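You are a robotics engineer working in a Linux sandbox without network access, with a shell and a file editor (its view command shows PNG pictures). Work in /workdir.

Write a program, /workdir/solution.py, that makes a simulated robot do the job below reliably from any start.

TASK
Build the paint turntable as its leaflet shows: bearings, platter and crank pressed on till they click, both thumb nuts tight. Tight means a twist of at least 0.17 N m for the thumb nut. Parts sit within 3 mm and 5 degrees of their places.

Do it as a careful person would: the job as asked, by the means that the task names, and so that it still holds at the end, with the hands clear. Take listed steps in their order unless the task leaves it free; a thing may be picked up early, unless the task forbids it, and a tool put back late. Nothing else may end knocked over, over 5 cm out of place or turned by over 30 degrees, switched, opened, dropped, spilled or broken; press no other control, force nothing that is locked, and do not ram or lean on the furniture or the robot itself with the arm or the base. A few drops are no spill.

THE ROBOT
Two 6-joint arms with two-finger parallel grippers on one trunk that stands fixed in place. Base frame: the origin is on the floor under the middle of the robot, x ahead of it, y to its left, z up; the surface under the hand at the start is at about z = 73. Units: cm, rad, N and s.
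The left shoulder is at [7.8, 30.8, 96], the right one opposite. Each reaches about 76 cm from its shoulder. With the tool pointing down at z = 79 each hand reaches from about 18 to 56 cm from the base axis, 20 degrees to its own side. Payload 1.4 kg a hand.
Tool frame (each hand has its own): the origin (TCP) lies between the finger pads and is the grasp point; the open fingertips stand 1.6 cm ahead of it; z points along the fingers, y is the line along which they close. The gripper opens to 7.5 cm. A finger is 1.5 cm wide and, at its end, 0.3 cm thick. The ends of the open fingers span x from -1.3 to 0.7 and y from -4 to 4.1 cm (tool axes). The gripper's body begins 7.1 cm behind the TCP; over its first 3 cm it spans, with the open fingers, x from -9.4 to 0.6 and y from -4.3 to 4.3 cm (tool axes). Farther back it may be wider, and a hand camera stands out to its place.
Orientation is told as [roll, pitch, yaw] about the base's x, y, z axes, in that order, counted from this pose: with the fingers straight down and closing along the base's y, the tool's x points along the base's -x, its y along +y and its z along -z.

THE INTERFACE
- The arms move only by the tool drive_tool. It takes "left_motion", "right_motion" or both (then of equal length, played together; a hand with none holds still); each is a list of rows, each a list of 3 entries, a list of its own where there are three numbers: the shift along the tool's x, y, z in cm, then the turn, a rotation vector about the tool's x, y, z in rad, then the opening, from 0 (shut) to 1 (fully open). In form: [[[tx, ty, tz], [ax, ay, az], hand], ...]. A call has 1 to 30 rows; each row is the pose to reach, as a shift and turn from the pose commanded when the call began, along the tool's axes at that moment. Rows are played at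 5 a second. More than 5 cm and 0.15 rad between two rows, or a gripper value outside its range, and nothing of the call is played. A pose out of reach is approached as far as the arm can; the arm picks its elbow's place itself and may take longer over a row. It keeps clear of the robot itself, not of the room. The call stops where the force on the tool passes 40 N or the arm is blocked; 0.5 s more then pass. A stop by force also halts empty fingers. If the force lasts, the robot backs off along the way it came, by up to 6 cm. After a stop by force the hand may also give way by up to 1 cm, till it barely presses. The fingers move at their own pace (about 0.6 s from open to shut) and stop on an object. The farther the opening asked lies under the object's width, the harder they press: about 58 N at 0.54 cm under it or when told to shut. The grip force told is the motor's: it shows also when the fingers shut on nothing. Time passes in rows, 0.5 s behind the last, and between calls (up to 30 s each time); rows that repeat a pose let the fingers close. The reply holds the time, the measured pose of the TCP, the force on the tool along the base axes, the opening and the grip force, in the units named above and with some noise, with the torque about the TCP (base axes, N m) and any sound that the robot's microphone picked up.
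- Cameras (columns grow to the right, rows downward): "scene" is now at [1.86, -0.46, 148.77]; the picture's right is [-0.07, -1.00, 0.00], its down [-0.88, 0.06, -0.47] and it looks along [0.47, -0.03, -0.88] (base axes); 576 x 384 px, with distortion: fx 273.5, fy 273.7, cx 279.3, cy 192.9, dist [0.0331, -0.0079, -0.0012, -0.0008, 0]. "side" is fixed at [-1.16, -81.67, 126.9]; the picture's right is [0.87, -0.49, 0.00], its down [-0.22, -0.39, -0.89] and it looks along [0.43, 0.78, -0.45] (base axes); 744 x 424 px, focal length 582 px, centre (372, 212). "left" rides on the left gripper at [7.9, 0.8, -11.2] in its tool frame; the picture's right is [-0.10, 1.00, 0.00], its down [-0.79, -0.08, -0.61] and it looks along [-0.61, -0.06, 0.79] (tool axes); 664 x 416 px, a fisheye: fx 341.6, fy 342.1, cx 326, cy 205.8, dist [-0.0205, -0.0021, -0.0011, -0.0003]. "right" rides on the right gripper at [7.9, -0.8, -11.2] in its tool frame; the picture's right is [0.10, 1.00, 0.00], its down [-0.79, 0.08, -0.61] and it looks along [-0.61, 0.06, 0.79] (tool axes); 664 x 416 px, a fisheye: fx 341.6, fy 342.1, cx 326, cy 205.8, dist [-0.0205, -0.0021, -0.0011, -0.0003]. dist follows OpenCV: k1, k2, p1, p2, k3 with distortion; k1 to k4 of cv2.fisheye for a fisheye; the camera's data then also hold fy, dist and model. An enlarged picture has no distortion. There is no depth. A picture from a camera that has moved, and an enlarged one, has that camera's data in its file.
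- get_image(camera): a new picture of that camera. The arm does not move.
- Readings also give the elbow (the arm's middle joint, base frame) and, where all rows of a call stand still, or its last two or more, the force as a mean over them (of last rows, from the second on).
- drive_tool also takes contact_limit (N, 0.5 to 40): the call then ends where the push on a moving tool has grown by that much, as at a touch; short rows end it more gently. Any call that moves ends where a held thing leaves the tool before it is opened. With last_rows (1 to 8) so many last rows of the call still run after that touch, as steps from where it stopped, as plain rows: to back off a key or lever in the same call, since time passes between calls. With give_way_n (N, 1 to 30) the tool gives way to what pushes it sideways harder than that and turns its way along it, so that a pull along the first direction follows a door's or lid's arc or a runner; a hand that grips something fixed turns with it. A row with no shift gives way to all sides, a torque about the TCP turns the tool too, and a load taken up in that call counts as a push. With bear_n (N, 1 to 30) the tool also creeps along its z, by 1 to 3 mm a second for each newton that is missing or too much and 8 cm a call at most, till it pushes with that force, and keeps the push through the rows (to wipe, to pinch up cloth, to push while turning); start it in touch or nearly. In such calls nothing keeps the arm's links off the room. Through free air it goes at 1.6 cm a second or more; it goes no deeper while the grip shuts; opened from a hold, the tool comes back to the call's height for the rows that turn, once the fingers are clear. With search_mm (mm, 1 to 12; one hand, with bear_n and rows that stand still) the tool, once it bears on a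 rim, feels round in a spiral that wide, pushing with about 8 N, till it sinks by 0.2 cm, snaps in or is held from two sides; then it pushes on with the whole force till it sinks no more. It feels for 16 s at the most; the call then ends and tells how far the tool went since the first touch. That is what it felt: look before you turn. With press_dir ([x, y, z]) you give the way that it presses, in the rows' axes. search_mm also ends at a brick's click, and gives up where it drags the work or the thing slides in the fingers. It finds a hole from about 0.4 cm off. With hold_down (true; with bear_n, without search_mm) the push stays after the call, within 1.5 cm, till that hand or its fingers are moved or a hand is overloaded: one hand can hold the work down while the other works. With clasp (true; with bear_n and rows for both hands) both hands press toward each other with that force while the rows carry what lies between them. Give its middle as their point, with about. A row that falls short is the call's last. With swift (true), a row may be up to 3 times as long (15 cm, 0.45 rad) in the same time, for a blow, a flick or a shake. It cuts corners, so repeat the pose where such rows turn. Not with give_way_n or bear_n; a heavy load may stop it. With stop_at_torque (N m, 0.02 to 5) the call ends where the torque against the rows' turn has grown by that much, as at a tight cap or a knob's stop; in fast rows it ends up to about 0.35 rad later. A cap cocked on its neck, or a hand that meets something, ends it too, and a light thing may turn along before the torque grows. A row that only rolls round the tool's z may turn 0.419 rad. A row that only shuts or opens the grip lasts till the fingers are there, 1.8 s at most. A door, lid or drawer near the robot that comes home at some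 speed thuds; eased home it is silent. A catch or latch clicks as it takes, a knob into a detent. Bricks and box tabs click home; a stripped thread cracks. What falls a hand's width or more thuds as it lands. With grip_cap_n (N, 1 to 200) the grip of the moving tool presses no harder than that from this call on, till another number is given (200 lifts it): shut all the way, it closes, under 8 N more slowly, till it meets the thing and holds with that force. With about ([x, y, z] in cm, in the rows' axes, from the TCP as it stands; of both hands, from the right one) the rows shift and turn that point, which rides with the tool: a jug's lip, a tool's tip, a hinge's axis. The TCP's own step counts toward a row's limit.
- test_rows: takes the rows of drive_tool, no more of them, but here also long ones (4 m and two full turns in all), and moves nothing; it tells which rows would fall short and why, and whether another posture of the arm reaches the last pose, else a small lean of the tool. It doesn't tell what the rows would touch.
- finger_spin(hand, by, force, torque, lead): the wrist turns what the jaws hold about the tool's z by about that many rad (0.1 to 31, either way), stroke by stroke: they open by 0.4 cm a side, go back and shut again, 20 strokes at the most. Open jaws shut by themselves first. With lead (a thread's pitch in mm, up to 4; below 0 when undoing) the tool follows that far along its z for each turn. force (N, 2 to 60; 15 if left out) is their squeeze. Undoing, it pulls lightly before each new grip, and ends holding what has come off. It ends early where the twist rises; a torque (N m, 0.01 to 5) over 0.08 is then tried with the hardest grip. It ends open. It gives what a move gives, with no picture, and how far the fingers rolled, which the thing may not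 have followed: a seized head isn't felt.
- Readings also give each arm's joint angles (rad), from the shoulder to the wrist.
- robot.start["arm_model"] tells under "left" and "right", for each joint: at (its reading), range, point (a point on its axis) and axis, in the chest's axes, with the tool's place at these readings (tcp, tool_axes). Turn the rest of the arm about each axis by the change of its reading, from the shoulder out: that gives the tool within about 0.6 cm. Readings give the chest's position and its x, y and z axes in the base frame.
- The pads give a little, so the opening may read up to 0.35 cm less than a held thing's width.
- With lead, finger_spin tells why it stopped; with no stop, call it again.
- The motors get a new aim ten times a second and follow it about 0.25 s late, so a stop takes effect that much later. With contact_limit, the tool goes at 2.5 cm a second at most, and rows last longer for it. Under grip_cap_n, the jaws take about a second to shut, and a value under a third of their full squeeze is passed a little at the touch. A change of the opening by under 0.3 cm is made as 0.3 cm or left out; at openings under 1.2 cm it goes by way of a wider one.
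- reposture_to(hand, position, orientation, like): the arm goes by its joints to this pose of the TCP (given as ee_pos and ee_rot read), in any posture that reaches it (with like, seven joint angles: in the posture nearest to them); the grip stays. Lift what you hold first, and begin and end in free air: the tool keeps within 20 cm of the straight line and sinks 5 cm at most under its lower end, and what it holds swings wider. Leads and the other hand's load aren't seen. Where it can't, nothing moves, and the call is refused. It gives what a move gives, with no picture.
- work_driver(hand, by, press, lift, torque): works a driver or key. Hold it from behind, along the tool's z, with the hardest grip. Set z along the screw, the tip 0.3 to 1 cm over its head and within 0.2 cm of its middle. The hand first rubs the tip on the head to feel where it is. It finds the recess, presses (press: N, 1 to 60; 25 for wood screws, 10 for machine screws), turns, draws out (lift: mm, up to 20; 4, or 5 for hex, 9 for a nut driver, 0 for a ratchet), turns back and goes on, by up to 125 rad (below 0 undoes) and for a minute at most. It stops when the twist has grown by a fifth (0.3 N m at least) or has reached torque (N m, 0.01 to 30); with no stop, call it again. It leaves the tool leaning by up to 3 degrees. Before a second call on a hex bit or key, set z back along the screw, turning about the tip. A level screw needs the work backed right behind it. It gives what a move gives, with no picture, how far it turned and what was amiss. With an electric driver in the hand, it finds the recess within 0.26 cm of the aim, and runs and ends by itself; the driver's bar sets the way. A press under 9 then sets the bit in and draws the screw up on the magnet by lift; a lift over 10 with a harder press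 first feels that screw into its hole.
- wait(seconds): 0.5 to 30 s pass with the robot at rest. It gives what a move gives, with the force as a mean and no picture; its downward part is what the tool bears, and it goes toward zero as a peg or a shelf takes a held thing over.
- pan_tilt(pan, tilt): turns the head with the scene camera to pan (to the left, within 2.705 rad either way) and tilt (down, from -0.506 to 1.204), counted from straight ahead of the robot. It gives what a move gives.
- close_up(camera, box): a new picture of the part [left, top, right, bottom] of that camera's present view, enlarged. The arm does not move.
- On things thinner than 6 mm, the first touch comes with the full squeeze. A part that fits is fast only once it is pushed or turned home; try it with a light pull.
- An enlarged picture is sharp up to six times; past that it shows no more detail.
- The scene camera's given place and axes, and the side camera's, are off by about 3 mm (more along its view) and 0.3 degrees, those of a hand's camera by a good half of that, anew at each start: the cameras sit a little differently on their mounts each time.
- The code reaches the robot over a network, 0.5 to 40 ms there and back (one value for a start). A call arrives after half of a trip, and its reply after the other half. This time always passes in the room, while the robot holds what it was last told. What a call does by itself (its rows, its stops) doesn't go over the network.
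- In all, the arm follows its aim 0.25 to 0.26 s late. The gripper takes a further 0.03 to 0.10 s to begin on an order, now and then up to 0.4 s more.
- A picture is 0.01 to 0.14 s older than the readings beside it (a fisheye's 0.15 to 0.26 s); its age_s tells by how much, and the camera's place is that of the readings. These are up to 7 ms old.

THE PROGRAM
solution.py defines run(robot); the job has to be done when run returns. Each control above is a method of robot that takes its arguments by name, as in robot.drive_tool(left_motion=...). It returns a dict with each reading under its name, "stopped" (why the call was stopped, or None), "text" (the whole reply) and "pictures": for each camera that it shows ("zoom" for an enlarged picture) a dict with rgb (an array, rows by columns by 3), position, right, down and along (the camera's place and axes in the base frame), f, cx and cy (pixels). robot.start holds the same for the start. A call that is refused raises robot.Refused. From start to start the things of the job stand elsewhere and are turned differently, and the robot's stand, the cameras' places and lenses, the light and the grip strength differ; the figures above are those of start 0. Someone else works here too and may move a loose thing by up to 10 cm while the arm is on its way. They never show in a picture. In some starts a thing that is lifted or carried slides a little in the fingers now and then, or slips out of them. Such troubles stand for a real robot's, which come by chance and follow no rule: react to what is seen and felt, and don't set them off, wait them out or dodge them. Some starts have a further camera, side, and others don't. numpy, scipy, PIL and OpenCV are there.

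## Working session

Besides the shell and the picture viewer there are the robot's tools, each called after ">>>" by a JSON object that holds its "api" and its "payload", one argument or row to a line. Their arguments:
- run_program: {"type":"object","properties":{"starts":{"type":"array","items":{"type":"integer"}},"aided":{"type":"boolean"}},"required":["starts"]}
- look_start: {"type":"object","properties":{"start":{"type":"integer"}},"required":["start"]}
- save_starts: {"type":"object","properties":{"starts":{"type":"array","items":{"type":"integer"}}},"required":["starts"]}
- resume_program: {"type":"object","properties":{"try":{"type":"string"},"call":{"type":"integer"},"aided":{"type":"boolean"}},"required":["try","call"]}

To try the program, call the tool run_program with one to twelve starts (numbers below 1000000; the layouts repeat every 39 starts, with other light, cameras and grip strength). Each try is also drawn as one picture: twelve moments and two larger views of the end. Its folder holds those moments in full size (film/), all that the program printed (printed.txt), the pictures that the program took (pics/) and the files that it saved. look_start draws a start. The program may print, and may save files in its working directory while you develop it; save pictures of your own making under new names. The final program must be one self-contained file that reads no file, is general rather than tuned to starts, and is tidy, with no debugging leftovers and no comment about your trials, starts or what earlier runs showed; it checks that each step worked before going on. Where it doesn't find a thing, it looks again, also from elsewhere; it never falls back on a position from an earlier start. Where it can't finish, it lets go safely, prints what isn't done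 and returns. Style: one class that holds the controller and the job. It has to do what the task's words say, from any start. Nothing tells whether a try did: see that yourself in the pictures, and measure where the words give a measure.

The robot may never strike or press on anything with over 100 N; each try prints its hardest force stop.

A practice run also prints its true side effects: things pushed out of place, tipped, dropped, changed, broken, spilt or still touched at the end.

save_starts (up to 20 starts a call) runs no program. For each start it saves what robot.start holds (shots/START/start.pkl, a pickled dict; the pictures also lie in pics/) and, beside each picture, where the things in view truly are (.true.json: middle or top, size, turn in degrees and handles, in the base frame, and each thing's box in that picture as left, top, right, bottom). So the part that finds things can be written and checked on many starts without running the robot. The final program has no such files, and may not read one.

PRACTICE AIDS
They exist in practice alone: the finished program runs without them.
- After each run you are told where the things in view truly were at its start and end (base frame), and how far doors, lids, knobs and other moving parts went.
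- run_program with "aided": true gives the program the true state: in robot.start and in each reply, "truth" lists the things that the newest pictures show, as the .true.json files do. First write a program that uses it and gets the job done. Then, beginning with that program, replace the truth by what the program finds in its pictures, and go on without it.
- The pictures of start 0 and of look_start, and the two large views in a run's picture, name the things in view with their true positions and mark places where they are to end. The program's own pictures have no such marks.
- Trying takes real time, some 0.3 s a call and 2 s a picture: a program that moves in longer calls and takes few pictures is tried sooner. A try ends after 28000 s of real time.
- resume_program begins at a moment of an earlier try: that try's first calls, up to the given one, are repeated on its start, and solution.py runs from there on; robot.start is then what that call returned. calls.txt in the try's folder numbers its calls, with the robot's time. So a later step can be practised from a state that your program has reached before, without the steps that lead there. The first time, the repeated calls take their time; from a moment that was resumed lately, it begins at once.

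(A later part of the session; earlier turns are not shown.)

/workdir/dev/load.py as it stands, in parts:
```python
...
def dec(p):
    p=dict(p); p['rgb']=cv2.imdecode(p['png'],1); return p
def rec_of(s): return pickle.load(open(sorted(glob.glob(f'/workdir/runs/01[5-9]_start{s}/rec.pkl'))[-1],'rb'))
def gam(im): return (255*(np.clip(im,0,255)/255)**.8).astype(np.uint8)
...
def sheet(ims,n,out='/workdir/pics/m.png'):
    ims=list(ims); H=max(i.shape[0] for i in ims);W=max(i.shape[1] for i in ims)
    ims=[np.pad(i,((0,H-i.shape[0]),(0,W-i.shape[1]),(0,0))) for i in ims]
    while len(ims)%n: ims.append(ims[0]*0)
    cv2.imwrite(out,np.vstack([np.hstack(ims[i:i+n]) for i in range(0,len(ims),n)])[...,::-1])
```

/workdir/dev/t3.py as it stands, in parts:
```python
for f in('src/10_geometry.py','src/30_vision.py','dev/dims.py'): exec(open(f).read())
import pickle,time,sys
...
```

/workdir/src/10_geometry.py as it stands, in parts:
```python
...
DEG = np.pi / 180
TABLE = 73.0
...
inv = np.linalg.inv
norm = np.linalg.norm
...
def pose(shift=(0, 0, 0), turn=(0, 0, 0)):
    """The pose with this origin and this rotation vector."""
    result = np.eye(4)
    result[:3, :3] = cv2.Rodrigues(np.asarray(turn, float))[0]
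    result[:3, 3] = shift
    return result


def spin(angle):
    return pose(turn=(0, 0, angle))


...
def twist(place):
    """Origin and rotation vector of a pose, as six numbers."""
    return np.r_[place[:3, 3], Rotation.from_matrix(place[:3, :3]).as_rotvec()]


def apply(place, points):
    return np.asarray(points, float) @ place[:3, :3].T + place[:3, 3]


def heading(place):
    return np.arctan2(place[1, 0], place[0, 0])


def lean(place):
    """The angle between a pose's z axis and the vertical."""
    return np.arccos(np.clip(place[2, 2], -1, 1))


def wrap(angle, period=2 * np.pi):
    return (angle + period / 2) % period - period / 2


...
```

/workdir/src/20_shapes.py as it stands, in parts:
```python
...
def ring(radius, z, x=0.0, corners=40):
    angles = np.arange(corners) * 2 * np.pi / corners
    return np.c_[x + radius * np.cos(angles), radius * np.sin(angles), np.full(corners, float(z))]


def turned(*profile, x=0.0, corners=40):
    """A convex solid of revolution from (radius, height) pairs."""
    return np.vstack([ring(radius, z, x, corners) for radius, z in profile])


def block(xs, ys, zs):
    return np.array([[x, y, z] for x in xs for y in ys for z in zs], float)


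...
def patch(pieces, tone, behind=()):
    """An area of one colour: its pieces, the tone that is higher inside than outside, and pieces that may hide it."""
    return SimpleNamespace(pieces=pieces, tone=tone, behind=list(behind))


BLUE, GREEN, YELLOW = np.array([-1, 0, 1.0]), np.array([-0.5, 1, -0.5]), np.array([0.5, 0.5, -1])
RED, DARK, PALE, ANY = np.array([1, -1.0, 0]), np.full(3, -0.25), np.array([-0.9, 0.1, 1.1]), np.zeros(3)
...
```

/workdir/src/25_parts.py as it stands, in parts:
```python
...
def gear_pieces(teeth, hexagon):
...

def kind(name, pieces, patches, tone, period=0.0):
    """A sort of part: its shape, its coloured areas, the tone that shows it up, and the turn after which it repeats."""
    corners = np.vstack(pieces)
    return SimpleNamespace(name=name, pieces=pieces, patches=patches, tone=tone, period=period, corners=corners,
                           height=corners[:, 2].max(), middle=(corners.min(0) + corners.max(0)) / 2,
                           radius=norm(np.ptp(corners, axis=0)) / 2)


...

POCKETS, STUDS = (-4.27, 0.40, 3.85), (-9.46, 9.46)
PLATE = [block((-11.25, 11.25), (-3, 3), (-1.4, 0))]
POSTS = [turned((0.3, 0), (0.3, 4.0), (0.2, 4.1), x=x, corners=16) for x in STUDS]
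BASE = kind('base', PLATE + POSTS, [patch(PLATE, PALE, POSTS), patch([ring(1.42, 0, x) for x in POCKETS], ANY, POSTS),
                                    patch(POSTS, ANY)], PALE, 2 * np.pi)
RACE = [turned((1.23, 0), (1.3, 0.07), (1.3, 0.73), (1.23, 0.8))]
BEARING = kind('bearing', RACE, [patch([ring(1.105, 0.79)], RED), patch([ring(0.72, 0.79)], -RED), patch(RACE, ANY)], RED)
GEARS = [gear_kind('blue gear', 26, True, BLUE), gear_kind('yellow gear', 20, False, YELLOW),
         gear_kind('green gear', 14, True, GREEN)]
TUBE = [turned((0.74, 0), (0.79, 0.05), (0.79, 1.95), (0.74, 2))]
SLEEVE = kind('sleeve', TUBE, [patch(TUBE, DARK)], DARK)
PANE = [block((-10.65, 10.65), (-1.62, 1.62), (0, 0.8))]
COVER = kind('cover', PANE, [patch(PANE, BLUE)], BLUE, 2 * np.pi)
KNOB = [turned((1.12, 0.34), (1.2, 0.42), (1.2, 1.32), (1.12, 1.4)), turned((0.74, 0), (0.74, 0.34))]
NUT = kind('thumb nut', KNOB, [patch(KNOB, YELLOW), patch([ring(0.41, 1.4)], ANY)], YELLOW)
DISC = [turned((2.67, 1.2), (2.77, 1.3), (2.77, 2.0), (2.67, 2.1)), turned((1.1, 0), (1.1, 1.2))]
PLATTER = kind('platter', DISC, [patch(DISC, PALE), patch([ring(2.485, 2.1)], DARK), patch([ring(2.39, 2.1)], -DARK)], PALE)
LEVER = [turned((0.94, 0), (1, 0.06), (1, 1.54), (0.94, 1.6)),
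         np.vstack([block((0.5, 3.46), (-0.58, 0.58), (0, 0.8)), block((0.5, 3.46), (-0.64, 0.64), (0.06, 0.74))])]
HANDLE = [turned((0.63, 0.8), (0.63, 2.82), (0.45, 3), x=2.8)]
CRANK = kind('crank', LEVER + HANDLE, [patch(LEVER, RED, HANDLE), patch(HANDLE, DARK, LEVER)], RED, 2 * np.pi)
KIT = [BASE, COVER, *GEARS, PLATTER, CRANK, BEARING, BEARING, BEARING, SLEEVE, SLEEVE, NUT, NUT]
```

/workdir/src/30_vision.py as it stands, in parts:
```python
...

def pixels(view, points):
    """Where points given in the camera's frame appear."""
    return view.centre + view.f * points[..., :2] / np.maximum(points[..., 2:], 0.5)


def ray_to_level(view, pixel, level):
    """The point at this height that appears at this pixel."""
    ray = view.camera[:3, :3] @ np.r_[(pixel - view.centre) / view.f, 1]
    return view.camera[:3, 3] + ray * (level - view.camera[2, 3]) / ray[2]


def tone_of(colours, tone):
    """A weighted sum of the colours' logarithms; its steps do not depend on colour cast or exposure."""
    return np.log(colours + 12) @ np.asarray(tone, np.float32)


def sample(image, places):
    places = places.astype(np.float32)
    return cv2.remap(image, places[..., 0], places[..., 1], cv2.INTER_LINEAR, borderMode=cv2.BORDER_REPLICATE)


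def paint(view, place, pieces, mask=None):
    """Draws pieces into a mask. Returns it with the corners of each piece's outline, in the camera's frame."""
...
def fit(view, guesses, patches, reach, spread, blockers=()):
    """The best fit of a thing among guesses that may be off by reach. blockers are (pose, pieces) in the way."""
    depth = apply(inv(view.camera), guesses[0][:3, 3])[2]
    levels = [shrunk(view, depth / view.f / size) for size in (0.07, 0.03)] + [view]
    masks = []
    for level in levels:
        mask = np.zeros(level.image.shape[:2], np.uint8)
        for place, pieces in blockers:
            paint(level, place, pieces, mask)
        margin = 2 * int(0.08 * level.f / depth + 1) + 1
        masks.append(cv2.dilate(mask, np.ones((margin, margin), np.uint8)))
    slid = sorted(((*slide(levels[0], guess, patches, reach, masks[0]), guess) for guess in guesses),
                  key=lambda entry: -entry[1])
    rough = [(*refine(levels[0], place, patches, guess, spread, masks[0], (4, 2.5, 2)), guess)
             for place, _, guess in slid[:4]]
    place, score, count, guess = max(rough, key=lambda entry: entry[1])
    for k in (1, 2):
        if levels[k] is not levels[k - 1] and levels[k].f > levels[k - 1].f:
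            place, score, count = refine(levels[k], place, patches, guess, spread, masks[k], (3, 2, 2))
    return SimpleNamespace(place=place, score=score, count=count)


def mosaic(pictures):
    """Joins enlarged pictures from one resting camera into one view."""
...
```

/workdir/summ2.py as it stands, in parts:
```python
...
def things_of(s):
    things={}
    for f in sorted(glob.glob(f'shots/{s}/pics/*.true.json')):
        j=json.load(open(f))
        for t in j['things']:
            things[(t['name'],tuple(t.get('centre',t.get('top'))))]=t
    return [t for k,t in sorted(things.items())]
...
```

View /workdir/pics/m.png

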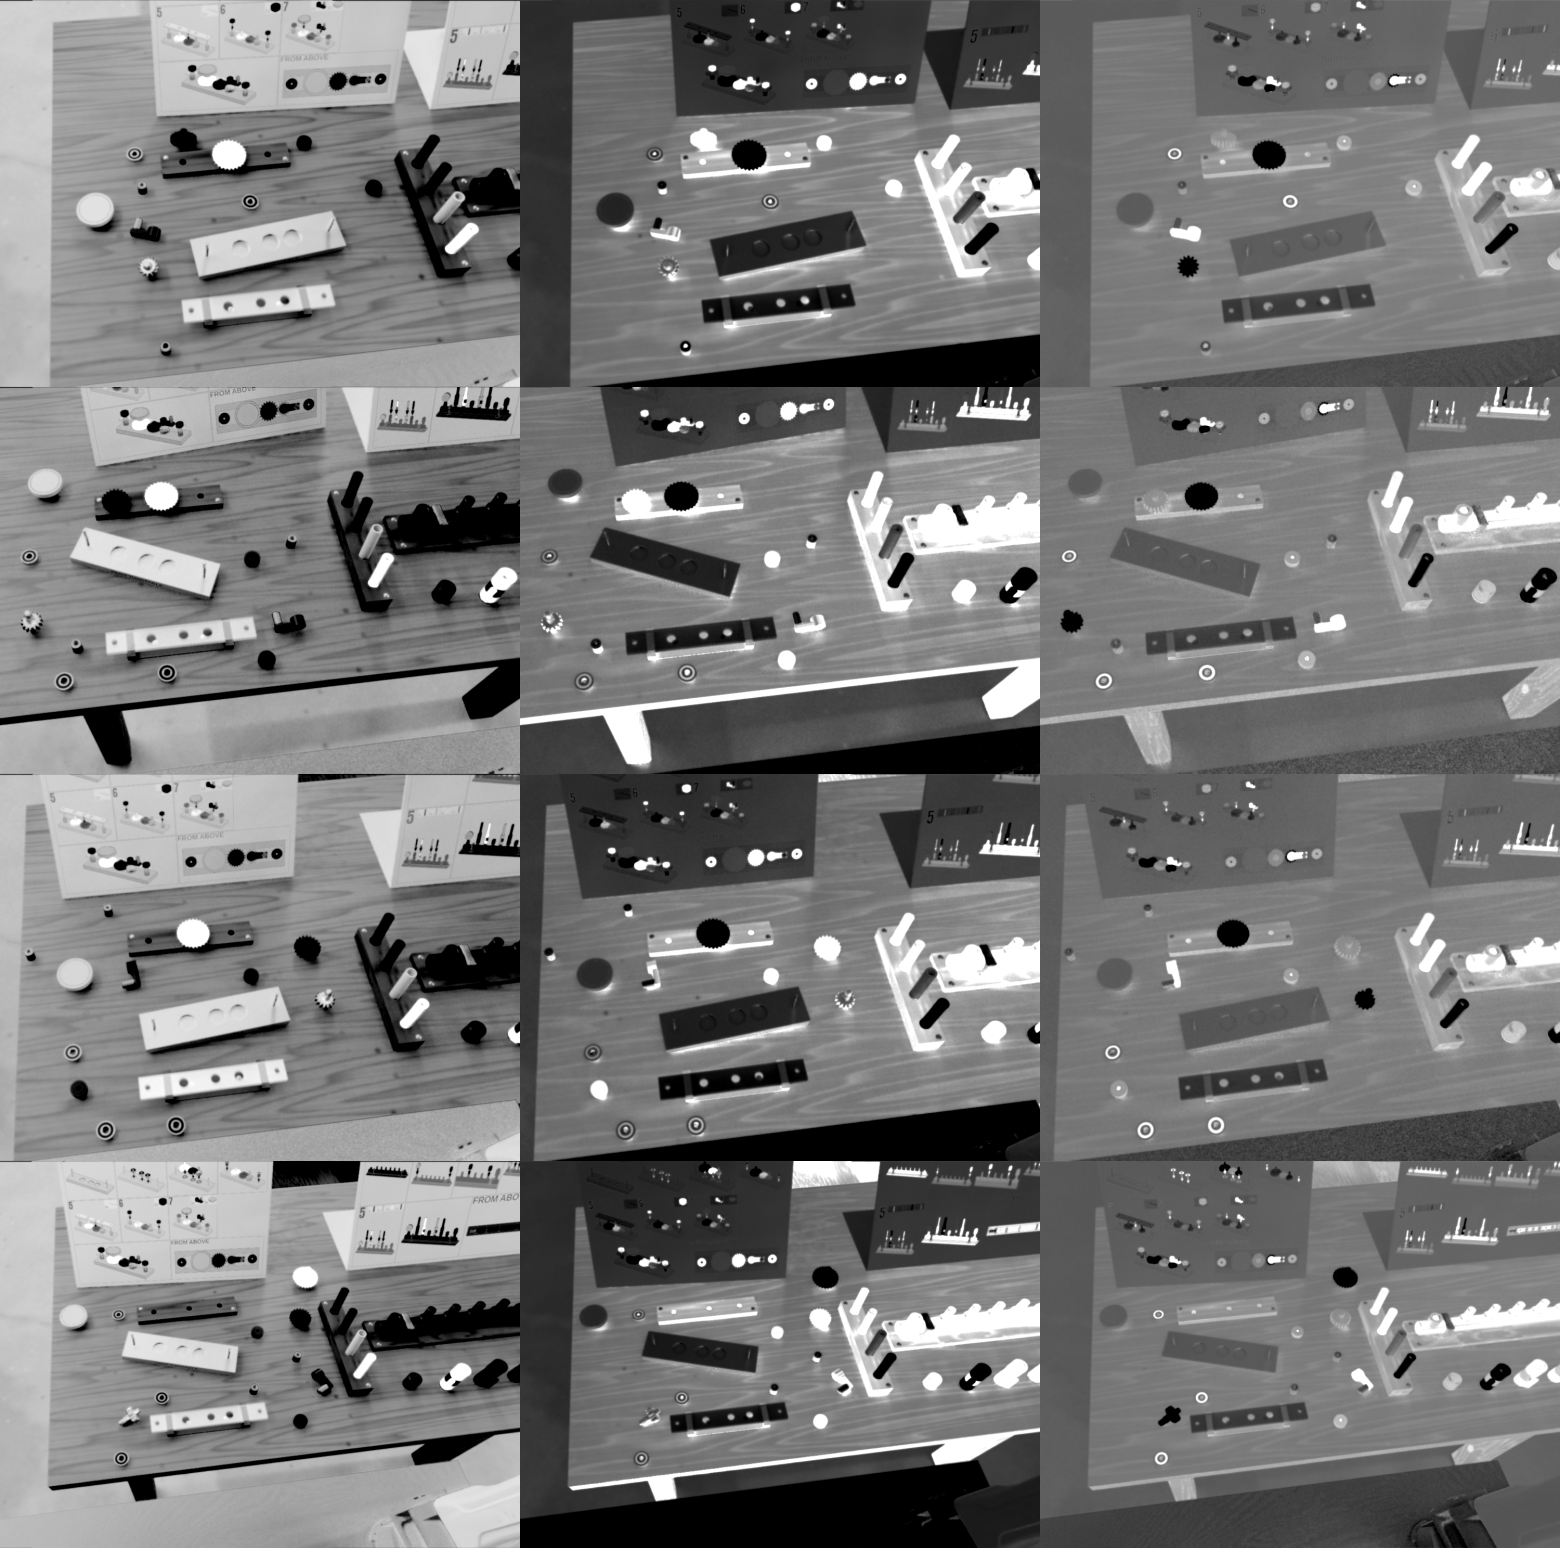

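```bash
cd /workdir && python - <<'EOF'
import re
p='src/30_vision.py'; s=open(p).read()
s=s.replace('''def pixels(view, points):''','''def window(view, points, margin):
    """The part of a view that shows these points and so many cm around them."""
    points = apply(inv(view.camera), points)
    flat, size = pixels(view, points), np.array(view.image.shape[1::-1])
    pad = margin * view.f / max(np.median(points[:, 2]), 5) + 16
    low = np.clip(flat.min(0) - pad, 0, size - 32).astype(int)
    high = np.clip(flat.max(0) + pad, low + 32, size).astype(int)
    return SimpleNamespace(image=view.image[low[1]:high[1], low[0]:high[0]], camera=view.camera, f=view.f,
                           centre=view.centre - low)


def pixels(view, points):''')
s=s.replace('''    depth = apply(inv(view.camera), guesses[0][:3, 3])[2]
    levels =''','''    depth = apply(inv(view.camera), guesses[0][:3, 3])[2]
    corners = np.vstack([piece for patch in patches for piece in patch.pieces])
    view = window(view, np.vstack([apply(guess, corners) for guess in guesses]), reach + 0.3)
    levels =''')
open(p,'w').write(s)
EOF
cat > src/35_survey.py <<'EOF'


# ---------------------------------------------------------------- finding the kit on the table

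CELL, GRID_ORIGIN, GRID_SHAPE = 0.25, np.array([5.0, -75.0]), (340, 520)
GRID = np.dstack(np.meshgrid(*map(np.arange, GRID_SHAPE), indexing='ij')) * CELL + GRID_ORIGIN


def disc(radius):
    return cv2.getStructuringElement(cv2.MORPH_ELLIPSE, (2 * round(radius) + 1,) * 2)


def from_above(view, image, level):
    """An image as it would be seen on the grid if all it shows lay at this height."""
    points = apply(inv(view.camera), np.dstack([GRID, np.full(GRID_SHAPE, level)]))
    return sample(image, pixels(view, points))


def against_table(view):
    """The logarithms of the picture's colours over the table's."""
    colours = np.log(view.image + 12)
    near = (np.abs(GRID - [50, -15]) < [18, 25]).all(2)
    return colours - np.median(from_above(view, colours, TABLE)[near], axis=0)


def blobs(view, contrast, kind):
    """Areas of a part's colour and size: the pixel at the middle of each and the heading of its length."""
    tone = contrast @ kind.tone.astype(np.float32)
    widest = ConvexHull(kind.corners[:, :2]).volume
    found = []
    for level in (1.0, 0.7, 0.5, 0.35, 0.25, 0.17):
        mask = cv2.morphologyEx((tone > level).astype(np.uint8), cv2.MORPH_OPEN, disc(1))
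        for loop in cv2.findContours(mask, cv2.RETR_LIST, cv2.CHAIN_APPROX_SIMPLE)[0]:
            if cv2.contourArea(loop, oriented=True) > -40:
                continue
            border = np.array([ray_to_level(view, pixel, TABLE + 1) for pixel in cv2.convexHull(loop)[:, 0]])
            middle, sides, angle = cv2.minAreaRect(border[:, :2].astype(np.float32))
            if (0.4 < sides[0] * sides[1] / widest < 3.6 and 0.8 < max(sides) / kind.radius < 3
                    and 15 < middle[0] < 76 and abs(middle[1]) < 60
                    and all(norm(np.subtract(middle, other[0][:2])) > 0.8 for other in found)):
                found.append((np.r_[middle, TABLE + 1], (angle + 90 * (sides[0] < sides[1])) * DEG))
    return found


def attitudes(kind, length):
    """Ways in which a part may rest, in groups from likely to unlikely."""
    def around(count, tip, rolls=(0,)):
        return [spin(2 * np.pi * k / count) @ pose(turn=(tip * DEG, 0, 0)) @ spin(roll)
                for k in range(count) for roll in rolls]

    if kind in (BASE, COVER):
        return [[spin(length), spin(length + np.pi)]]
    if kind is CRANK:
        return [around(24, 90, (-0.12, np.pi + 0.12)) + around(24, 0), around(24, 180) + around(24, 135, (np.pi / 2,))]
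    if kind in GEARS:
        rolls = (0, kind.period / 2)
        return [around(1, 0, np.arange(3) * kind.period / 3) + around(10, 24, rolls),
                around(16, 113, rolls) + around(16, 135, rolls) + around(16, 60, rolls)]
    return [around(1, 0), around(1, 180) + around(12, 90) + around(8, 25)]


def resting(view, kind, turn, point):
    """The pose with this turn that stands on the table and has its middle in line with point."""
    corners = apply(turn, kind.corners - kind.middle)
    middle = ray_to_level(view, pixels(view, apply(inv(view.camera), point)), TABLE - corners[:, 2].min())
    return pose(middle) @ turn @ pose(-kind.middle)


def sightings(view, contrast, kind, blockers):
    """Fits of a sort of part to all blobs that may show one, best first."""
    found = []
    for point, length in blobs(view, contrast, kind):
        best = None
        for turns in attitudes(kind, length):
            guesses = [resting(view, kind, turn, point) for turn in turns]
            tip = 0.08 if kind in GEARS + [CRANK] else 0.01
            match = fit(view, guesses, kind.patches, 1.0, [0.8, 0.8, 0.8, tip, tip, 0.1], blockers)
            if best is None or match.score > best.score + 0.03:
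                best = match
            if best.score > 0.45:
                break
        turn = pose(turn=twist(best.place)[3:])
        best.rough = best.place
        best.place = resting(view, kind, turn, apply(best.place, kind.middle))
        found.append(best)
    return sorted(found, key=lambda match: -match.score)
EOF
cat > dev/t7.py <<'EOF'
exec(open('/workdir/dev/load.py').read())
NAME={'base':'turntable base','cover':'clear cover','bearing':'ball bearing','sleeve':'spacer sleeve','platter':'white platter','crank':'red crank'}
for s in map(int,sys.argv[1:]):
    v=mosaic([dec(p) for p in rec_of(s)['tiles']]); c=against_table(v); T=things_of(s); t0=time.time(); o=f'{s}:'
    for k in [BASE,COVER,*GEARS,PLATTER,CRANK,BEARING,SLEEVE,NUT]:
        F=sightings(v,c,k,[]); o+=f' |{k.name[:3]}'
        tt=[t for t in T if t['name']==NAME.get(k.name,k.name)]
        for m in F[:len(tt)+1]:
            p=apply(m.place,k.middle); t=min(tt,key=lambda t:norm(p[:2]-t['centre'][:2])); d=norm(p[:2]-t['centre'][:2])
            o+=f' {m.score:.2f}'+(f'({d:.1f}'+(f",{lean(m.place)/DEG:.0f}/{t['tilt']}" if t['tilt'] or lean(m.place)>.1 else '')+(f",y{wrap(heading(m.place)-t['yaw']*DEG)/DEG:.0f}" if k in(BASE,COVER) else '')+')' if d<3 else 'X')
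    print(o,f'{time.time()-t0:.0f}s',flush=True)
EOF
python dev/t7.py 0 1 2 3 4 5 6 7 8 9 10 11 12 21
```

```text
0: |bas 0.46(0.4,y-0) 0.16X |cov 0.51(0.2,y-0) 0.35X |blu 0.71(0.7) 0.25X |yel 0.54(0.4,28/29) 0.37X |gre 0.55(0.4,25/18) 0.27X |pla 0.43(0.2) 0.36X |cra 0.70(0.2,90/90) 0.45X |bea 0.60(0.4) 0.56(0.3) 0.29X 0.28X |sle 0.79(0.3) 0.74(0.2) 0.47X |thu 0.63(0.5) 0.60(0.5) 0.45X 25s
1: |bas 0.52(0.4,y0) 0.25X |cov 0.53(0.9,y-0) 0.46(2.2,y0) |blu 0.71(0.9) 0.25X |yel 0.59(0.4) 0.59(0.4) |gre 0.65(0.3) 0.26X |pla 0.46(0.2) 0.38X |cra 0.73(0.3,91/90) 0.48X |bea 0.69(0.3) 0.66(0.3) 0.65(0.3) 0.27X |sle 0.81(0.3) 0.79(0.2) 0.62X |thu 0.70(0.4) 0.67(0.4) 0.66(0.4) 27s
2: |bas 0.45(0.6,y0) 0.21X |cov 0.53(0.6,y-0) 0.46(1.8,y-180) |blu 0.73(0.5) 0.31X |yel 0.35X 0.34X |gre 0.63(0.6) 0.25X |pla 0.42(0.8) 0.37X |cra 0.72(0.5,90/90) 0.45X |bea 0.69(0.5) 0.66(0.6) 0.60(0.7) 0.27X |sle 0.78(0.5) 0.78(0.6) 0.59X |thu 0.68(0.5) 0.65(0.5) 0.63(0.5) 24s
3: |bas 0.50(0.5,y-0) 0.17X |cov 0.55(0.8,y-0) 0.29X |blu 0.66(0.8,4/8) 0.29X |yel 0.54(0.3) 0.33X |gre 0.61(0.5) 0.32X |pla 0.41(0.3) 0.32X |cra 0.71(0.4,89/90) 0.48X |bea 0.64(0.2) 0.56(0.5) 0.33(0.4) 0.30X |sle 0.80(0.4) 0.80(0.6) 0.60X |thu 0.63(0.5) 0.63(0.5) 0.60(0.5) 27s
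4: |bas 0.55(0.9,y0) 0.19X |cov 0.55(1.2,y-180) 0.35X |blu 0.61(0.8,23/22) 0.29X |yel 0.53(0.7) 0.45X |gre 0.62(1.2) 0.25X |pla 0.37(0.9) 0.28X |cra 0.67(0.7,90/90) 0.42X |bea 0.66(0.7) 0.53(0.8) 0.29X 0.29X |sle 0.79(0.7) 0.77(0.6) 0.48X |thu 0.64(0.8) 0.59(0.8) 0.59(0.8) 29s
5: |bas 0.52(0.4,y0) 0.33X |cov 0.52(0.4,y-0) 0.39X |blu 0.70(0.5) 0.31X |yel 0.52(0.4) 0.42X |gre 0.60(0.4) 0.23X |pla 0.40X 0.35(0.3,0/4) |cra 0.63(0.4,90/90) 0.47X |bea 0.64(0.4) 0.63(0.4) 0.58(0.5) 0.30X |sle 0.79(0.5) 0.78(0.4) 0.57X |thu 0.67(0.3) 0.62(0.4) 0.62(0.4) 25s
6: |bas 0.56(0.4,y-0) 0.27(2.4,y180) |cov 0.48(0.2,y180) 0.29X |blu 0.64(0.5,25/22) 0.26X |yel 0.56(0.7) 0.40X |gre 0.63(0.6) 0.30X |pla 0.50(0.3) 0.26X |cra 0.73(0.7,89/90) 0.44X |bea 0.69(0.4) 0.67(0.3) 0.61(0.5) 0.31X |sle 0.79(0.4) 0.79(0.4) 0.57X |thu 0.69(0.6) 0.61(0.5) 0.49X 28s
7: |bas 0.53(0.2,y-0) 0.19X |cov 0.56(0.4,y180) 0.37X |blu 0.58(0.4,22/22) 0.28X |yel 0.54(0.1) 0.50(0.6,59/0) |gre 0.59(0.2) 0.29X |pla 0.42(0.1) 0.27X |cra 0.72(0.2,88/90) 0.49X |bea 0.67(0.1) 0.64(0.1) 0.62(0.1) 0.31X |sle 0.77(0.1) 0.77(0.2) 0.60X |thu 0.63(0.2) 0.62(0.1) 0.62(0.1) 27s
8: |bas 0.55(0.3,y0) 0.18X |cov 0.53(0.3,y-180) 0.38X |blu 0.62(0.2) 0.31X |yel 0.40(0.7,112/0) 0.38X |gre 0.60(0.4) 0.33X |pla 0.49(0.4) 0.38X |cra 0.65(0.2,90/90) 0.47X |bea 0.66(0.3) 0.62(0.3) 0.58(0.3) 0.30X |sle 0.81(0.6) 0.77(0.2) 0.62X |thu 0.68(0.2) 0.65(0.3) 0.64(0.3) 30s
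9: |bas 0.51(0.5,y-1) 0.18X |cov 0.47(0.4,y180) 0.36X |blu 0.67(0.7) 0.30X |yel 0.54(0.7) 0.39X |gre 0.58(0.5) 0.29X |pla 0.38(0.5) 0.34X |cra 0.69(0.7,90/90) 0.47X |bea 0.63(0.4) 0.59(0.4) 0.58(0.4) 0.29X |sle 0.75(0.5) 0.72(0.5) 0.59X |thu 0.61(0.4) 0.60(0.4) 0.60(0.6) 32s
10: |bas 0.47(0.7,y-0) 0.16X |cov 0.51(1.0,y0) 0.36X |blu 0.67(0.7,8/10) 0.27X |yel 0.49(0.8) 0.30X |gre 0.64(0.8) 0.25X |pla 0.38(0.5) 0.23X |cra 0.71(0.9,89/90) 0.42X |bea 0.63(0.6) 0.61(0.6) 0.58(0.5) 0.29X |sle 0.79(0.6) 0.77(0.6) 0.61X |thu 0.68(0.9) 0.63(0.6) 0.63(0.6) 29s
11: |bas 0.57(0.4,y-0) 0.18X |cov 0.51(0.7,y-0) 0.31X |blu 0.73(0.9) 0.26X |yel 0.55(0.5) 0.33X |gre 0.64(0.3) 0.31X |pla 0.52(0.4) 0.39X |cra 0.73(0.3,90/90) 0.47X |bea 0.71(0.4) 0.71(0.4) 0.53(0.4) 0.30X |sle 0.82(0.4) 0.80(0.4) 0.54X |thu 0.62(0.3) 0.62(0.3) 0.61(0.4) 28s
12: |bas 0.52(0.5,y-0) 0.18X |cov 0.53(0.4,y-0) 0.48(1.7,y180) |blu 0.70(0.5) 0.24X |yel 0.54(0.5) 0.38X |gre 0.59(0.5) 0.27X |pla 0.39(0.5) 0.36X |cra 0.66(0.4,91/90) 0.42X |bea 0.61(0.4) 0.60(0.4) 0.59(0.4) 0.28X |sle 0.77(0.4) 0.76(0.5) 0.50X |thu 0.61(0.4) 0.60(0.5) 0.46X 31s
21: |bas 0.47(0.1,y1) 0.19X |cov 0.50(0.6,y0) 0.35X |blu 0.66(0.2) 0.31X |yel 0.53(0.2) 0.47X |gre 0.58(0.1,113/113) 0.34X |pla 0.43X 0.37(0.1) |cra 0.69(0.2,89/90) 0.53X |bea 0.60(0.1) 0.58(0.2) 0.56(0.2) 0.33X |sle 0.82(0.2) 0.80(0.1) 0.57X |thu 0.66(0.2) 0.62(0.1) 0.61(0.1) 27s
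```

```bash
cd /workdir && cat > dev/t8.py <<'EOF'
exec(open('/workdir/dev/load.py').read())
NAME={'base':'turntable base','cover':'clear cover','bearing':'ball bearing','sleeve':'spacer sleeve','platter':'white platter','crank':'red crank'}
R={}
A=np.array([YELLOW,RED,DARK]).T
for s in [0,1,2,3,4,5,6,7,8,9,10,11,12,21]:
    v=mosaic([dec(p) for p in rec_of(s)['tiles']]); c=against_table(v); T=things_of(s)
    for k in [BASE,COVER,*GEARS,PLATTER,CRANK,BEARING,SLEEVE,NUT]:
        for t in [t for t in T if t['name']==NAME.get(k.name,k.name)]:
            if (t['tilt'] and k is not CRANK): continue
            turns=attitudes(k,t['yaw']*DEG)[0][:48 if k is CRANK else 3 if k in GEARS else 1]
            g=[pose(t['centre'])@u@pose(-k.middle) for u in turns]
            m=fit(v,g,k.patches,1.5,[.8,.8,.8,.02,.02,.1])
            if m.score<.35: continue
            mask=paint(v,m.place,k.patches[0].pieces)[0]
            if k is BEARING: mask&=1-paint(v,m.place,k.patches[1].pieces)[0]
            mask=cv2.erode(mask,disc(1))
            R.setdefault(k.name,[]).append(np.percentile(c[mask>0]@A,[20,50,80],axis=0))
for n,r in R.items():
    r=np.array(r); print(f'{n:12s}',*[f'{x}: p20min {r[:,0,i].min():.2f} med {r[:,1,i].min():.2f}..{r[:,1,i].max():.2f} p80max {r[:,2,i].max():.2f} |' for i,x in enumerate('YRD')])
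EOF
python dev/t8.py
```

```text
base         Y: p20min -0.34 med -0.33..-0.27 p80max -0.24 | R: p20min -0.15 med -0.14..-0.10 p80max -0.08 | D: p20min -0.27 med -0.26..-0.11 p80max 0.01 |
cover        Y: p20min -0.40 med -0.38..-0.30 p80max -0.21 | R: p20min -0.25 med -0.23..-0.20 p80max -0.12 | D: p20min -0.11 med -0.07..0.12 p80max 0.15 |
blue gear    Y: p20min -1.40 med -1.24..-0.93 p80max -0.88 | R: p20min -0.98 med -0.80..-0.47 p80max -0.42 | D: p20min 0.17 med 0.37..0.62 p80max 1.02 |
platter      Y: p20min -0.30 med -0.30..-0.25 p80max -0.23 | R: p20min -0.14 med -0.13..-0.11 p80max -0.10 | D: p20min -0.29 med -0.28..-0.17 p80max -0.11 |
crank        Y: p20min 0.12 med 0.25..0.64 p80max 0.99 | R: p20min 0.64 med 0.80..1.09 p80max 1.32 | D: p20min 0.25 med 0.46..0.91 p80max 1.14 |
bearing      Y: p20min -0.09 med -0.05..0.35 p80max 0.38 | R: p20min 0.30 med 0.40..1.03 p80max 1.09 | D: p20min 0.12 med 0.21..0.62 p80max 0.64 |
sleeve       Y: p20min -0.43 med -0.25..0.10 p80max 0.63 | R: p20min -0.18 med -0.09..0.02 p80max 0.13 | D: p20min 0.40 med 0.83..1.25 p80max 1.41 |
thumb nut    Y: p20min 0.28 med 0.33..1.47 p80max 1.55 | R: p20min 0.02 med 0.03..0.22 p80max 0.25 | D: p20min -0.13 med -0.10..0.65 p80max 0.77 |
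yellow gear  Y: p20min 0.48 med 0.63..1.20 p80max 1.52 | R: p20min 0.02 med 0.04..0.08 p80max 0.13 | D: p20min -0.06 med 0.09..0.36 p80max 0.77 |
green gear   Y: p20min -0.15 med -0.00..0.22 p80max 0.55 | R: p20min -1.38 med -1.14..-0.82 p80max -0.63 | D: p20min 0.33 med 0.71..0.94 p80max 1.23 |
```

```bash
cd /workdir && python - <<'EOF'
p='src/25_parts.py'; s=open(p).read()
a=s.index('def kind(');b=s.index('POCKETS, STUDS')
s=s[:a]+'''def kind(name, pieces, patches, spot, colour, period=0.0):
    """A sort of part.

    spot is the length, width and height of the area that shows it up, colour its ranges of yellow, red and dark
    against the table, and period the turn after which it looks the same (0 if it is round).
    """
    corners = np.vstack(pieces)
    return SimpleNamespace(name=name, pieces=pieces, patches=patches, spot=spot, colour=np.array(colour), period=period,
                           corners=corners, height=corners[:, 2].max(), middle=(corners.min(0) + corners.max(0)) / 2)


def gear_kind(name, teeth, hexagon, tone, colour):
    pieces = gear_pieces(teeth, hexagon)
    return kind(name, pieces, [patch(pieces, tone)], (teeth / 5, teeth / 5, 1.6), colour, 2 * np.pi / teeth)


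'''+'''POCKETS, STUDS = (-4.27, 0.40, 3.85), (-9.46, 9.46)
GREY, BRASS = [(-0.5, -0.15), (-0.2, 0), (-0.6, 0.15)], [(0.2, 3), (-0.1, 0.32), (-0.5, 1.2)]
PLATE = [block((-11.25, 11.25), (-3, 3), (-1.4, 0))]
POSTS = [turned((0.3, 0), (0.3, 4.0), (0.2, 4.1), x=x, corners=16) for x in STUDS]
BASE = kind('base', PLATE + POSTS,
            [patch(PLATE, PALE, POSTS), patch([ring(1.42, 0, x) for x in POCKETS], ANY, POSTS), patch(POSTS, ANY)],
            (22.5, 6, 1.4), GREY, 2 * np.pi)
RACE = [turned((1.23, 0), (1.3, 0.07), (1.3, 0.73), (1.23, 0.8))]
BEARING = kind('bearing', RACE, [patch([ring(1.105, 0.79)], RED), patch([ring(0.72, 0.79)], -RED), patch(RACE, ANY)],
               (2.3, 2.3, 0.8), [(-0.3, 0.6), (0.2, 2), (-0.3, 1)])
GEARS = [gear_kind('blue gear', 26, True, BLUE, [(-3, -0.6), (-2, -0.2), (-0.2, 2)]),
         gear_kind('yellow gear', 20, False, YELLOW, [(0.35, 3), (-0.15, 0.2), (-0.5, 1.2)]),
         gear_kind('green gear', 14, True, GREEN, [(-0.45, 1.2), (-3, -0.4), (0, 2)])]
TUBE = [turned((0.74, 0), (0.79, 0.05), (0.79, 1.95), (0.74, 2))]
SLEEVE = kind('sleeve', TUBE, [patch(TUBE, DARK)], (1.8, 1.8, 1.2), [(-0.7, 0.5), (-0.3, 0.18), (0.45, 3)])
PANE = [block((-10.65, 10.65), (-1.62, 1.62), (0, 0.8))]
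BORES = [ring(0.62, 0.5, x) for x in POCKETS]
COVER = kind('cover', PANE, [patch(PANE, BLUE), patch(BORES, -BLUE)], (21.3, 3.4, 1.8),
             [(-0.6, -0.15), (-0.4, -0.15), (-0.4, 0.4)], 2 * np.pi)
KNOB = [turned((1.12, 0.34), (1.2, 0.42), (1.2, 1.32), (1.12, 1.4)), turned((0.74, 0), (0.74, 0.34))]
NUT = kind('thumb nut', KNOB, [patch(KNOB, YELLOW), patch([ring(0.41, 1.4)], ANY)], (2.5, 2.5, 0.9), BRASS)
DISC = [turned((2.67, 1.2), (2.77, 1.3), (2.77, 2.0), (2.67, 2.1)), turned((1.1, 0), (1.1, 1.2))]
PLATTER = kind('platter', DISC, [patch(DISC, PALE), patch([ring(2.485, 2.1)], DARK), patch([ring(2.39, 2.1)], -DARK)],
               (5.6, 5.6, 1.8), GREY)
LEVER = [turned((0.94, 0), (1, 0.06), (1, 1.54), (0.94, 1.6)),
         np.vstack([block((0.5, 3.46), (-0.58, 0.58), (0, 0.8)), block((0.5, 3.46), (-0.64, 0.64), (0.06, 0.74))])]
HANDLE = [turned((0.63, 0.8), (0.63, 2.82), (0.45, 3), x=2.8)]
CRANK = kind('crank', LEVER + HANDLE, [patch(LEVER, RED, HANDLE), patch(HANDLE, DARK, LEVER)], (4, 4, 1),
             [(-0.2, 1.3), (0.5, 3), (0, 2)], 2 * np.pi)
KIT = [BASE, COVER, *GEARS, PLATTER, CRANK, BEARING, BEARING, BEARING, SLEEVE, SLEEVE, NUT, NUT]
'''
open(p,'w').write(s)
EOF
cat > src/35_survey.py <<'EOF'


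# ---------------------------------------------------------------- finding the kit on the table

CELL, GRID_ORIGIN, GRID_SHAPE = 0.25, np.array([5.0, -75.0]), (340, 520)
GRID = np.dstack(np.meshgrid(*map(np.arange, GRID_SHAPE), indexing='ij')) * CELL + GRID_ORIGIN


def disc(radius):
    return cv2.getStructuringElement(cv2.MORPH_ELLIPSE, (2 * round(radius) + 1,) * 2)


def morphed(mask, operation, radius):
    """A grid mask eroded, dilated, opened or closed by a radius in cm."""
    return cv2.morphologyEx(mask.astype(np.uint8), operation, disc(radius / CELL)) > 0


def areas_over(mask, area):
    """The connected areas of a grid mask that are larger than area, with their holes filled."""
    loops = cv2.findContours(mask.astype(np.uint8), cv2.RETR_EXTERNAL, cv2.CHAIN_APPROX_SIMPLE)[0]
    large = [loop for loop in loops if cv2.contourArea(loop) * CELL ** 2 > area]
    return cv2.drawContours(np.zeros(GRID_SHAPE, np.uint8), large, -1, 1, -1) > 0


def from_above(view, image, height):
    """An image as it would appear on the grid if all that it shows lay so high above the table; 0 outside it."""
    points = apply(inv(view.camera), np.dstack([GRID, np.full(GRID_SHAPE, TABLE + height)]))
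    return cv2.remap(image, pixels(view, points).astype(np.float32), None, cv2.INTER_LINEAR)


def against_table(view):
    """How much more yellow, red and dark than the table each pixel is."""
    tones = tone_of(view.image, np.array([YELLOW, RED, DARK]).T)
    above = from_above(view, tones, 0)
    near = (np.abs(GRID - [50, -15]) < [18, 25]).all(2) & above.any(2)
    return tones - np.median(above[near], axis=0)


def coloured(tones, kind):
    return ((tones > kind.colour[:, 0]) & (tones < kind.colour[:, 1])).all(-1)


def spots(view, tones, kind, allowed, count):
    """The places that stand out most in a part's colour and size, each with the heading of its length."""
    length, width, height = kind.spot
    leading = np.abs(kind.colour.mean(1)).argmax()
    level = from_above(view, np.sqrt(np.abs(tones[..., leading])) * coloured(tones, kind), height)
    span = np.arange(-int(length / CELL * 0.5 + 6), int(length / CELL * 0.5 + 6) + 1) * CELL
    x, y = np.meshgrid(span, span, indexing='ij')
    headings, responses = np.arange(0, np.pi, 4 * DEG if length > width else np.pi), []
    for angle in headings:
        along, across = x * np.cos(angle) + y * np.sin(angle), y * np.cos(angle) - x * np.sin(angle)
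        beyond = np.maximum(np.abs(along) - length / 2, np.abs(across) - width / 2) if length > width \
            else np.hypot(x, y) - width / 2
        inner, outer = beyond < 0, (beyond > 0.2) & (beyond < 1.2)
        responses.append(cv2.filter2D(level, -1, inner / inner.sum() - outer / outer.sum()))
    response, found = np.max(responses, 0) * allowed, []
    while len(found) < count and response.max() > 0.06:
        cell = np.unravel_index(response.argmax(), GRID_SHAPE)
        found.append((np.r_[GRID[cell], TABLE + height], headings[np.argmax([each[cell] for each in responses])]))
        response[norm(GRID - GRID[cell], axis=2) < max(0.6 * length, 2)] = 0
    return found


def attitudes(kind, length):
    """Ways in which a part may rest, in groups from likely to unlikely."""
    def around(count, tip, rolls=(0,)):
        return [spin(2 * np.pi * k / count) @ pose(turn=(tip * DEG, 0, 0)) @ spin(roll)
                for k in range(count) for roll in rolls]

    if kind in (BASE, COVER):
        return [[spin(length), spin(length + np.pi)]]
    if kind is CRANK:
        return [around(24, 90, (-0.12, np.pi + 0.12)) + around(24, 0), around(24, 180) + around(24, 135, (np.pi / 2,))]
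    if kind in GEARS:
        rolls = (0, kind.period / 2)
        return [around(1, 0, np.arange(3) * kind.period / 3) + around(10, 24, rolls),
                around(16, 113, rolls) + around(16, 135, rolls) + around(16, 60, rolls)]
    return [around(1, 0), around(1, 180) + around(12, 90) + around(8, 25)]


def resting(view, kind, turn, point):
    """The pose with this turn that stands on the table and has its middle in line with point."""
    floor = TABLE + 1.2 * (kind is COVER)
    corners = apply(turn, kind.corners - kind.middle)
    middle = ray_to_level(view, pixels(view, apply(inv(view.camera), point)), floor - corners[:, 2].min())
    return pose(middle) @ turn @ pose(-kind.middle)


def sighting(view, tones, kind, point, length, blockers):
    """The best fit of a part near a point. Its score counts both the outline and the colour inside it."""
    best = None
    for turns in attitudes(kind, length):
        guesses = [resting(view, kind, turn, point) for turn in turns]
        tip = 0.08 if kind in GEARS + [CRANK] else 0.02
        match = fit(view, guesses, kind.patches, 1.2, [0.8, 0.8, 0.8, tip, tip, 0.1], blockers)
        inside = paint(view, match.place, kind.patches[0].pieces)[0]
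        if kind is BEARING:
            inside &= 1 - paint(view, match.place, kind.patches[1].pieces)[0]
        for place, pieces in blockers:
            inside &= 1 - paint(view, place, pieces)[0]
        match.score *= min(1, coloured(tones[inside > 0], kind).sum() / (0.7 * inside.sum() + 20))
        if best is None or match.score > best.score + 0.05:
            best = match
        if best.score > 0.42 or best.score < 0.2 and kind not in GEARS:
            break
    best.place = resting(view, kind, pose(turn=twist(best.place)[3:]), apply(best.place, kind.middle))
    return best


def find_kit(view, tones, wanted, known):
    """Fits for as many of the wanted parts as can be seen, given the (pose, pieces) of those already known."""
    yellow = from_above(view, tones[..., 0], 0)
    allowed = ~areas_over(morphed(yellow < -0.15, cv2.MORPH_OPEN, 0.5), 400) & (np.abs(GRID - [46, -5]) < [31, 55]).all(2)
    allowed = morphed(allowed, cv2.MORPH_DILATE, 1.5)
    found, known = [], list(known)
    for kind in {kind.name: kind for kind in wanted}.values():
        count, matches = sum(other is kind for other in wanted), []
        hidden = np.zeros(tones.shape[:2], np.uint8)
        for place, pieces in known:
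            paint(view, place, pieces, hidden)
        for point, length in spots(view, tones * (1 - hidden[..., None]), kind, allowed, count + 2):
            matches.append(sighting(view, tones, kind, point, length, known))
        for match in sorted(matches, key=lambda match: -match.score):
            middle = apply(match.place, kind.middle)
            match.kind = kind
            if count and match.score > 0.25 and all(
                    norm(middle - apply(other.place, kind.middle)) > 1.2 for other in found if other.kind is kind):
                found.append(match)
                known.append((match.place, kind.pieces))
                count -= 1
        found_all[kind.name] = matches
    return found


def clutter_map(view, tones, known):
    """The height of all else on the table, as far as one view bounds it, and where the bare table is."""
    yellow, red, dark = np.moveaxis(cv2.GaussianBlur(tones, (0, 0), 1.5), 2, 0)
    parts = np.zeros(tones.shape[:2], np.uint8)
    for place, pieces in known:
        paint(view, place, pieces, parts)
    parts = cv2.dilate(parts, disc(5))
    tall = ((yellow < -0.16) | (red > 0.3)) & (parts == 0)
    odd = tall | ((yellow > 0.17) | (dark > 0.7)) & (parts == 0)
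    tall, odd, parts, seen = (mask.astype(np.float32) for mask in (tall, odd, parts, parts >= 0))
    ground, behind = from_above(view, odd, 0) > 0.5, from_above(view, parts, 0) > 0.5
    bare = areas_over(~ground & (from_above(view, seen, 0) > 0.5), 1000) & ~ground
    depth = np.cumsum(bare, 0) * CELL
    wall = morphed(areas_over(from_above(view, tall, 0) > 0.5, 200) & (depth > 20), cv2.MORPH_OPEN, 2)
    standing = areas_over(morphed(ground & (depth > 3), cv2.MORPH_OPEN, 0.25), 5)
    standing |= behind & morphed(standing, cv2.MORPH_CLOSE, 3.5)
    heights = np.zeros(GRID_SHAPE, np.float32)
    for height in (0.4, 0.8, 1.2, 1.6, *range(3, 11)):
        standing &= from_above(view, odd + parts if height < 2 else tall, height) > 0.3
        heights[standing] = height + 0.2
    heights[np.cumsum(wall, 0) > 0] = 30
    return heights, bare
found_all = {}
EOF
cat > dev/t7.py <<'EOF'
exec(open('/workdir/dev/load.py').read())
NAME={'base':'turntable base','cover':'clear cover','bearing':'ball bearing','sleeve':'spacer sleeve','platter':'white platter','crank':'red crank'}
ims=[]
for s in map(int,sys.argv[1:]):
    v=mosaic([dec(p) for p in rec_of(s)['tiles']]); t0=time.time(); c=against_table(v); T=things_of(s);  o=f'{s}:'
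    found=find_kit(v,c,KIT,[])
    for k in [BASE,COVER,*GEARS,PLATTER,CRANK,BEARING,SLEEVE,NUT]:
        o+=f' |{k.name[:3]}'
        tt=[t for t in T if t['name']==NAME.get(k.name,k.name)]
        for m in sorted(found_all[k.name],key=lambda m:-m.score)[:len(tt)+1]:
            p=apply(m.place,k.middle); t=min(tt,key=lambda t:norm(p[:2]-t['centre'][:2])); d=norm(p[:2]-t['centre'][:2])
            ok=d<1.3 and abs(lean(m.place)/DEG-t['tilt'])<8 and (k not in(BASE,COVER) or abs(wrap(heading(m.place)-t['yaw']*DEG))<.05)
            o+=f' {m.score*100:.0f}'+('' if ok else 'X' if d>3 else f"?({d:.1f},{lean(m.place)/DEG:.0f}/{t['tilt']},y{wrap(heading(m.place)-t['yaw']*DEG)/DEG:.0f})")
    h,bare=clutter_map(v,c,[(m.place,m.kind.pieces) for m in found])
    im=gam(from_above(v,v.image,0))//2; im[bare]+=30; im[h>0]=(0,120,0); im[h>1.3]=(0,220,0); im[h>2]=(220,220,0);im[h>6]=(255,0,0);im[h>20]=(0,0,200)
    ims.append(im[::-1,::-1][20:310,60:])
    print(o,f'{time.time()-t0:.0f}s',flush=True)
sheet(ims,3)
EOF
python dev/t7.py 0 1 2 3 4 5 6 7 8 9 10 11 12 21
```

```text
0: |bas 46 9X |cov 50 6X |blu 72 16X |yel 53 29X |gre 56 |pla 43 9X |cra 70 39X |bea 60 56 7X 5X |sle 79 74 16X |thu 63 60 42X 7s
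1: |bas 52 11X |cov 53 7X |blu 72 17X |yel 61 32X |gre 66 64 |pla 46 10X |cra 74 48X |bea 69 66 65 10X |sle 70 26X 17X |thu 70 67 42X 7s
2: |bas 46 11X |cov 53 6X |blu 73 18X |yel 46 21X |gre 63 |pla 42 10X |cra 72 44X |bea 69 66 59 10X |sle 74 74 19X |thu 68 65 43X 7s
3: |bas 50 12X |cov 54 7X |blu 65 23X |yel 52 20X |gre 61 60 |pla 41 10X |cra 70 46X |bea 64 56 9X 7X |sle 61 59 18X |thu 63 61 42X 7s
4: |bas 55 11X |cov 55 8X |blu 61 15X |yel 52 19X |gre 62 |pla 37 9X |cra 68 41X |bea 66 49 10X 5X |sle 77 74 18X |thu 64 58 42X 7s
5: |bas 53 9X |cov 53 8X |blu 69 22X |yel 52 19X |gre 61 58 |pla 35 10X |cra 63 45X |bea 63 63 55 8X |sle 72 58 18X |thu 67 63 40X 7s
6: |bas 56 11X |cov 50 6X |blu 66 18X |yel 56 26X |gre 65 63 |pla 50 6X |cra 73 39X |bea 69 67 61 7X |sle 65 56 12X |thu 69 61 42X 7s
7: |bas 53 9X |cov 56 8X |blu 58 17X |yel 55 12X |gre 59 |pla 43 9X |cra 71 51X |bea 67 64 62 8X |sle 77 73 16X |thu 63 62 43X 7s
8: |bas 55 12X |cov 53 9X |blu 62 6X |yel 47 17X |gre 61 59 |pla 49 10X |cra 65 45X |bea 66 62 58 8X |sle 78 70 14X |thu 68 65 43X 7s
9: |bas 52 8X |cov 47 6X |blu 67 19X |yel 53 24X |gre 57 |pla 39 9X |cra 69 46X |bea 63 58 57 8X |sle 75 72 15X |thu 60 59 42X 7s
10: |bas 47 14X |cov 52 9X |blu 67 7X |yel 50 20X |gre 64 |pla 38 9X |cra 71 48X |bea 62 62 58 8X |sle 77 77 39X |thu 68 63 44X 7s
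11: |bas 57 10X |cov 52 7X |blu 73 12X |yel 56 22X |gre 63 62 |pla 52 9X |cra 73 44X |bea 71 71 57 8X |sle 76 65 19X |thu 62 61 41X 6s
12: |bas 52 10X |cov 53 7X |blu 70 20X |yel 54 9X |gre 60 59 |pla 39 9X |cra 66 42X |bea 61 60 59 7X |sle 77 68 14X |thu 61 60 41X 7s
21: |bas 40 10X |cov 51 6X |blu 67 21X |yel 53 31X |gre 60 58 |pla 37 10X |cra 69 51X |bea 60 56 56 9X |sle 82 81 20X |thu 66 62 43X 7s
```

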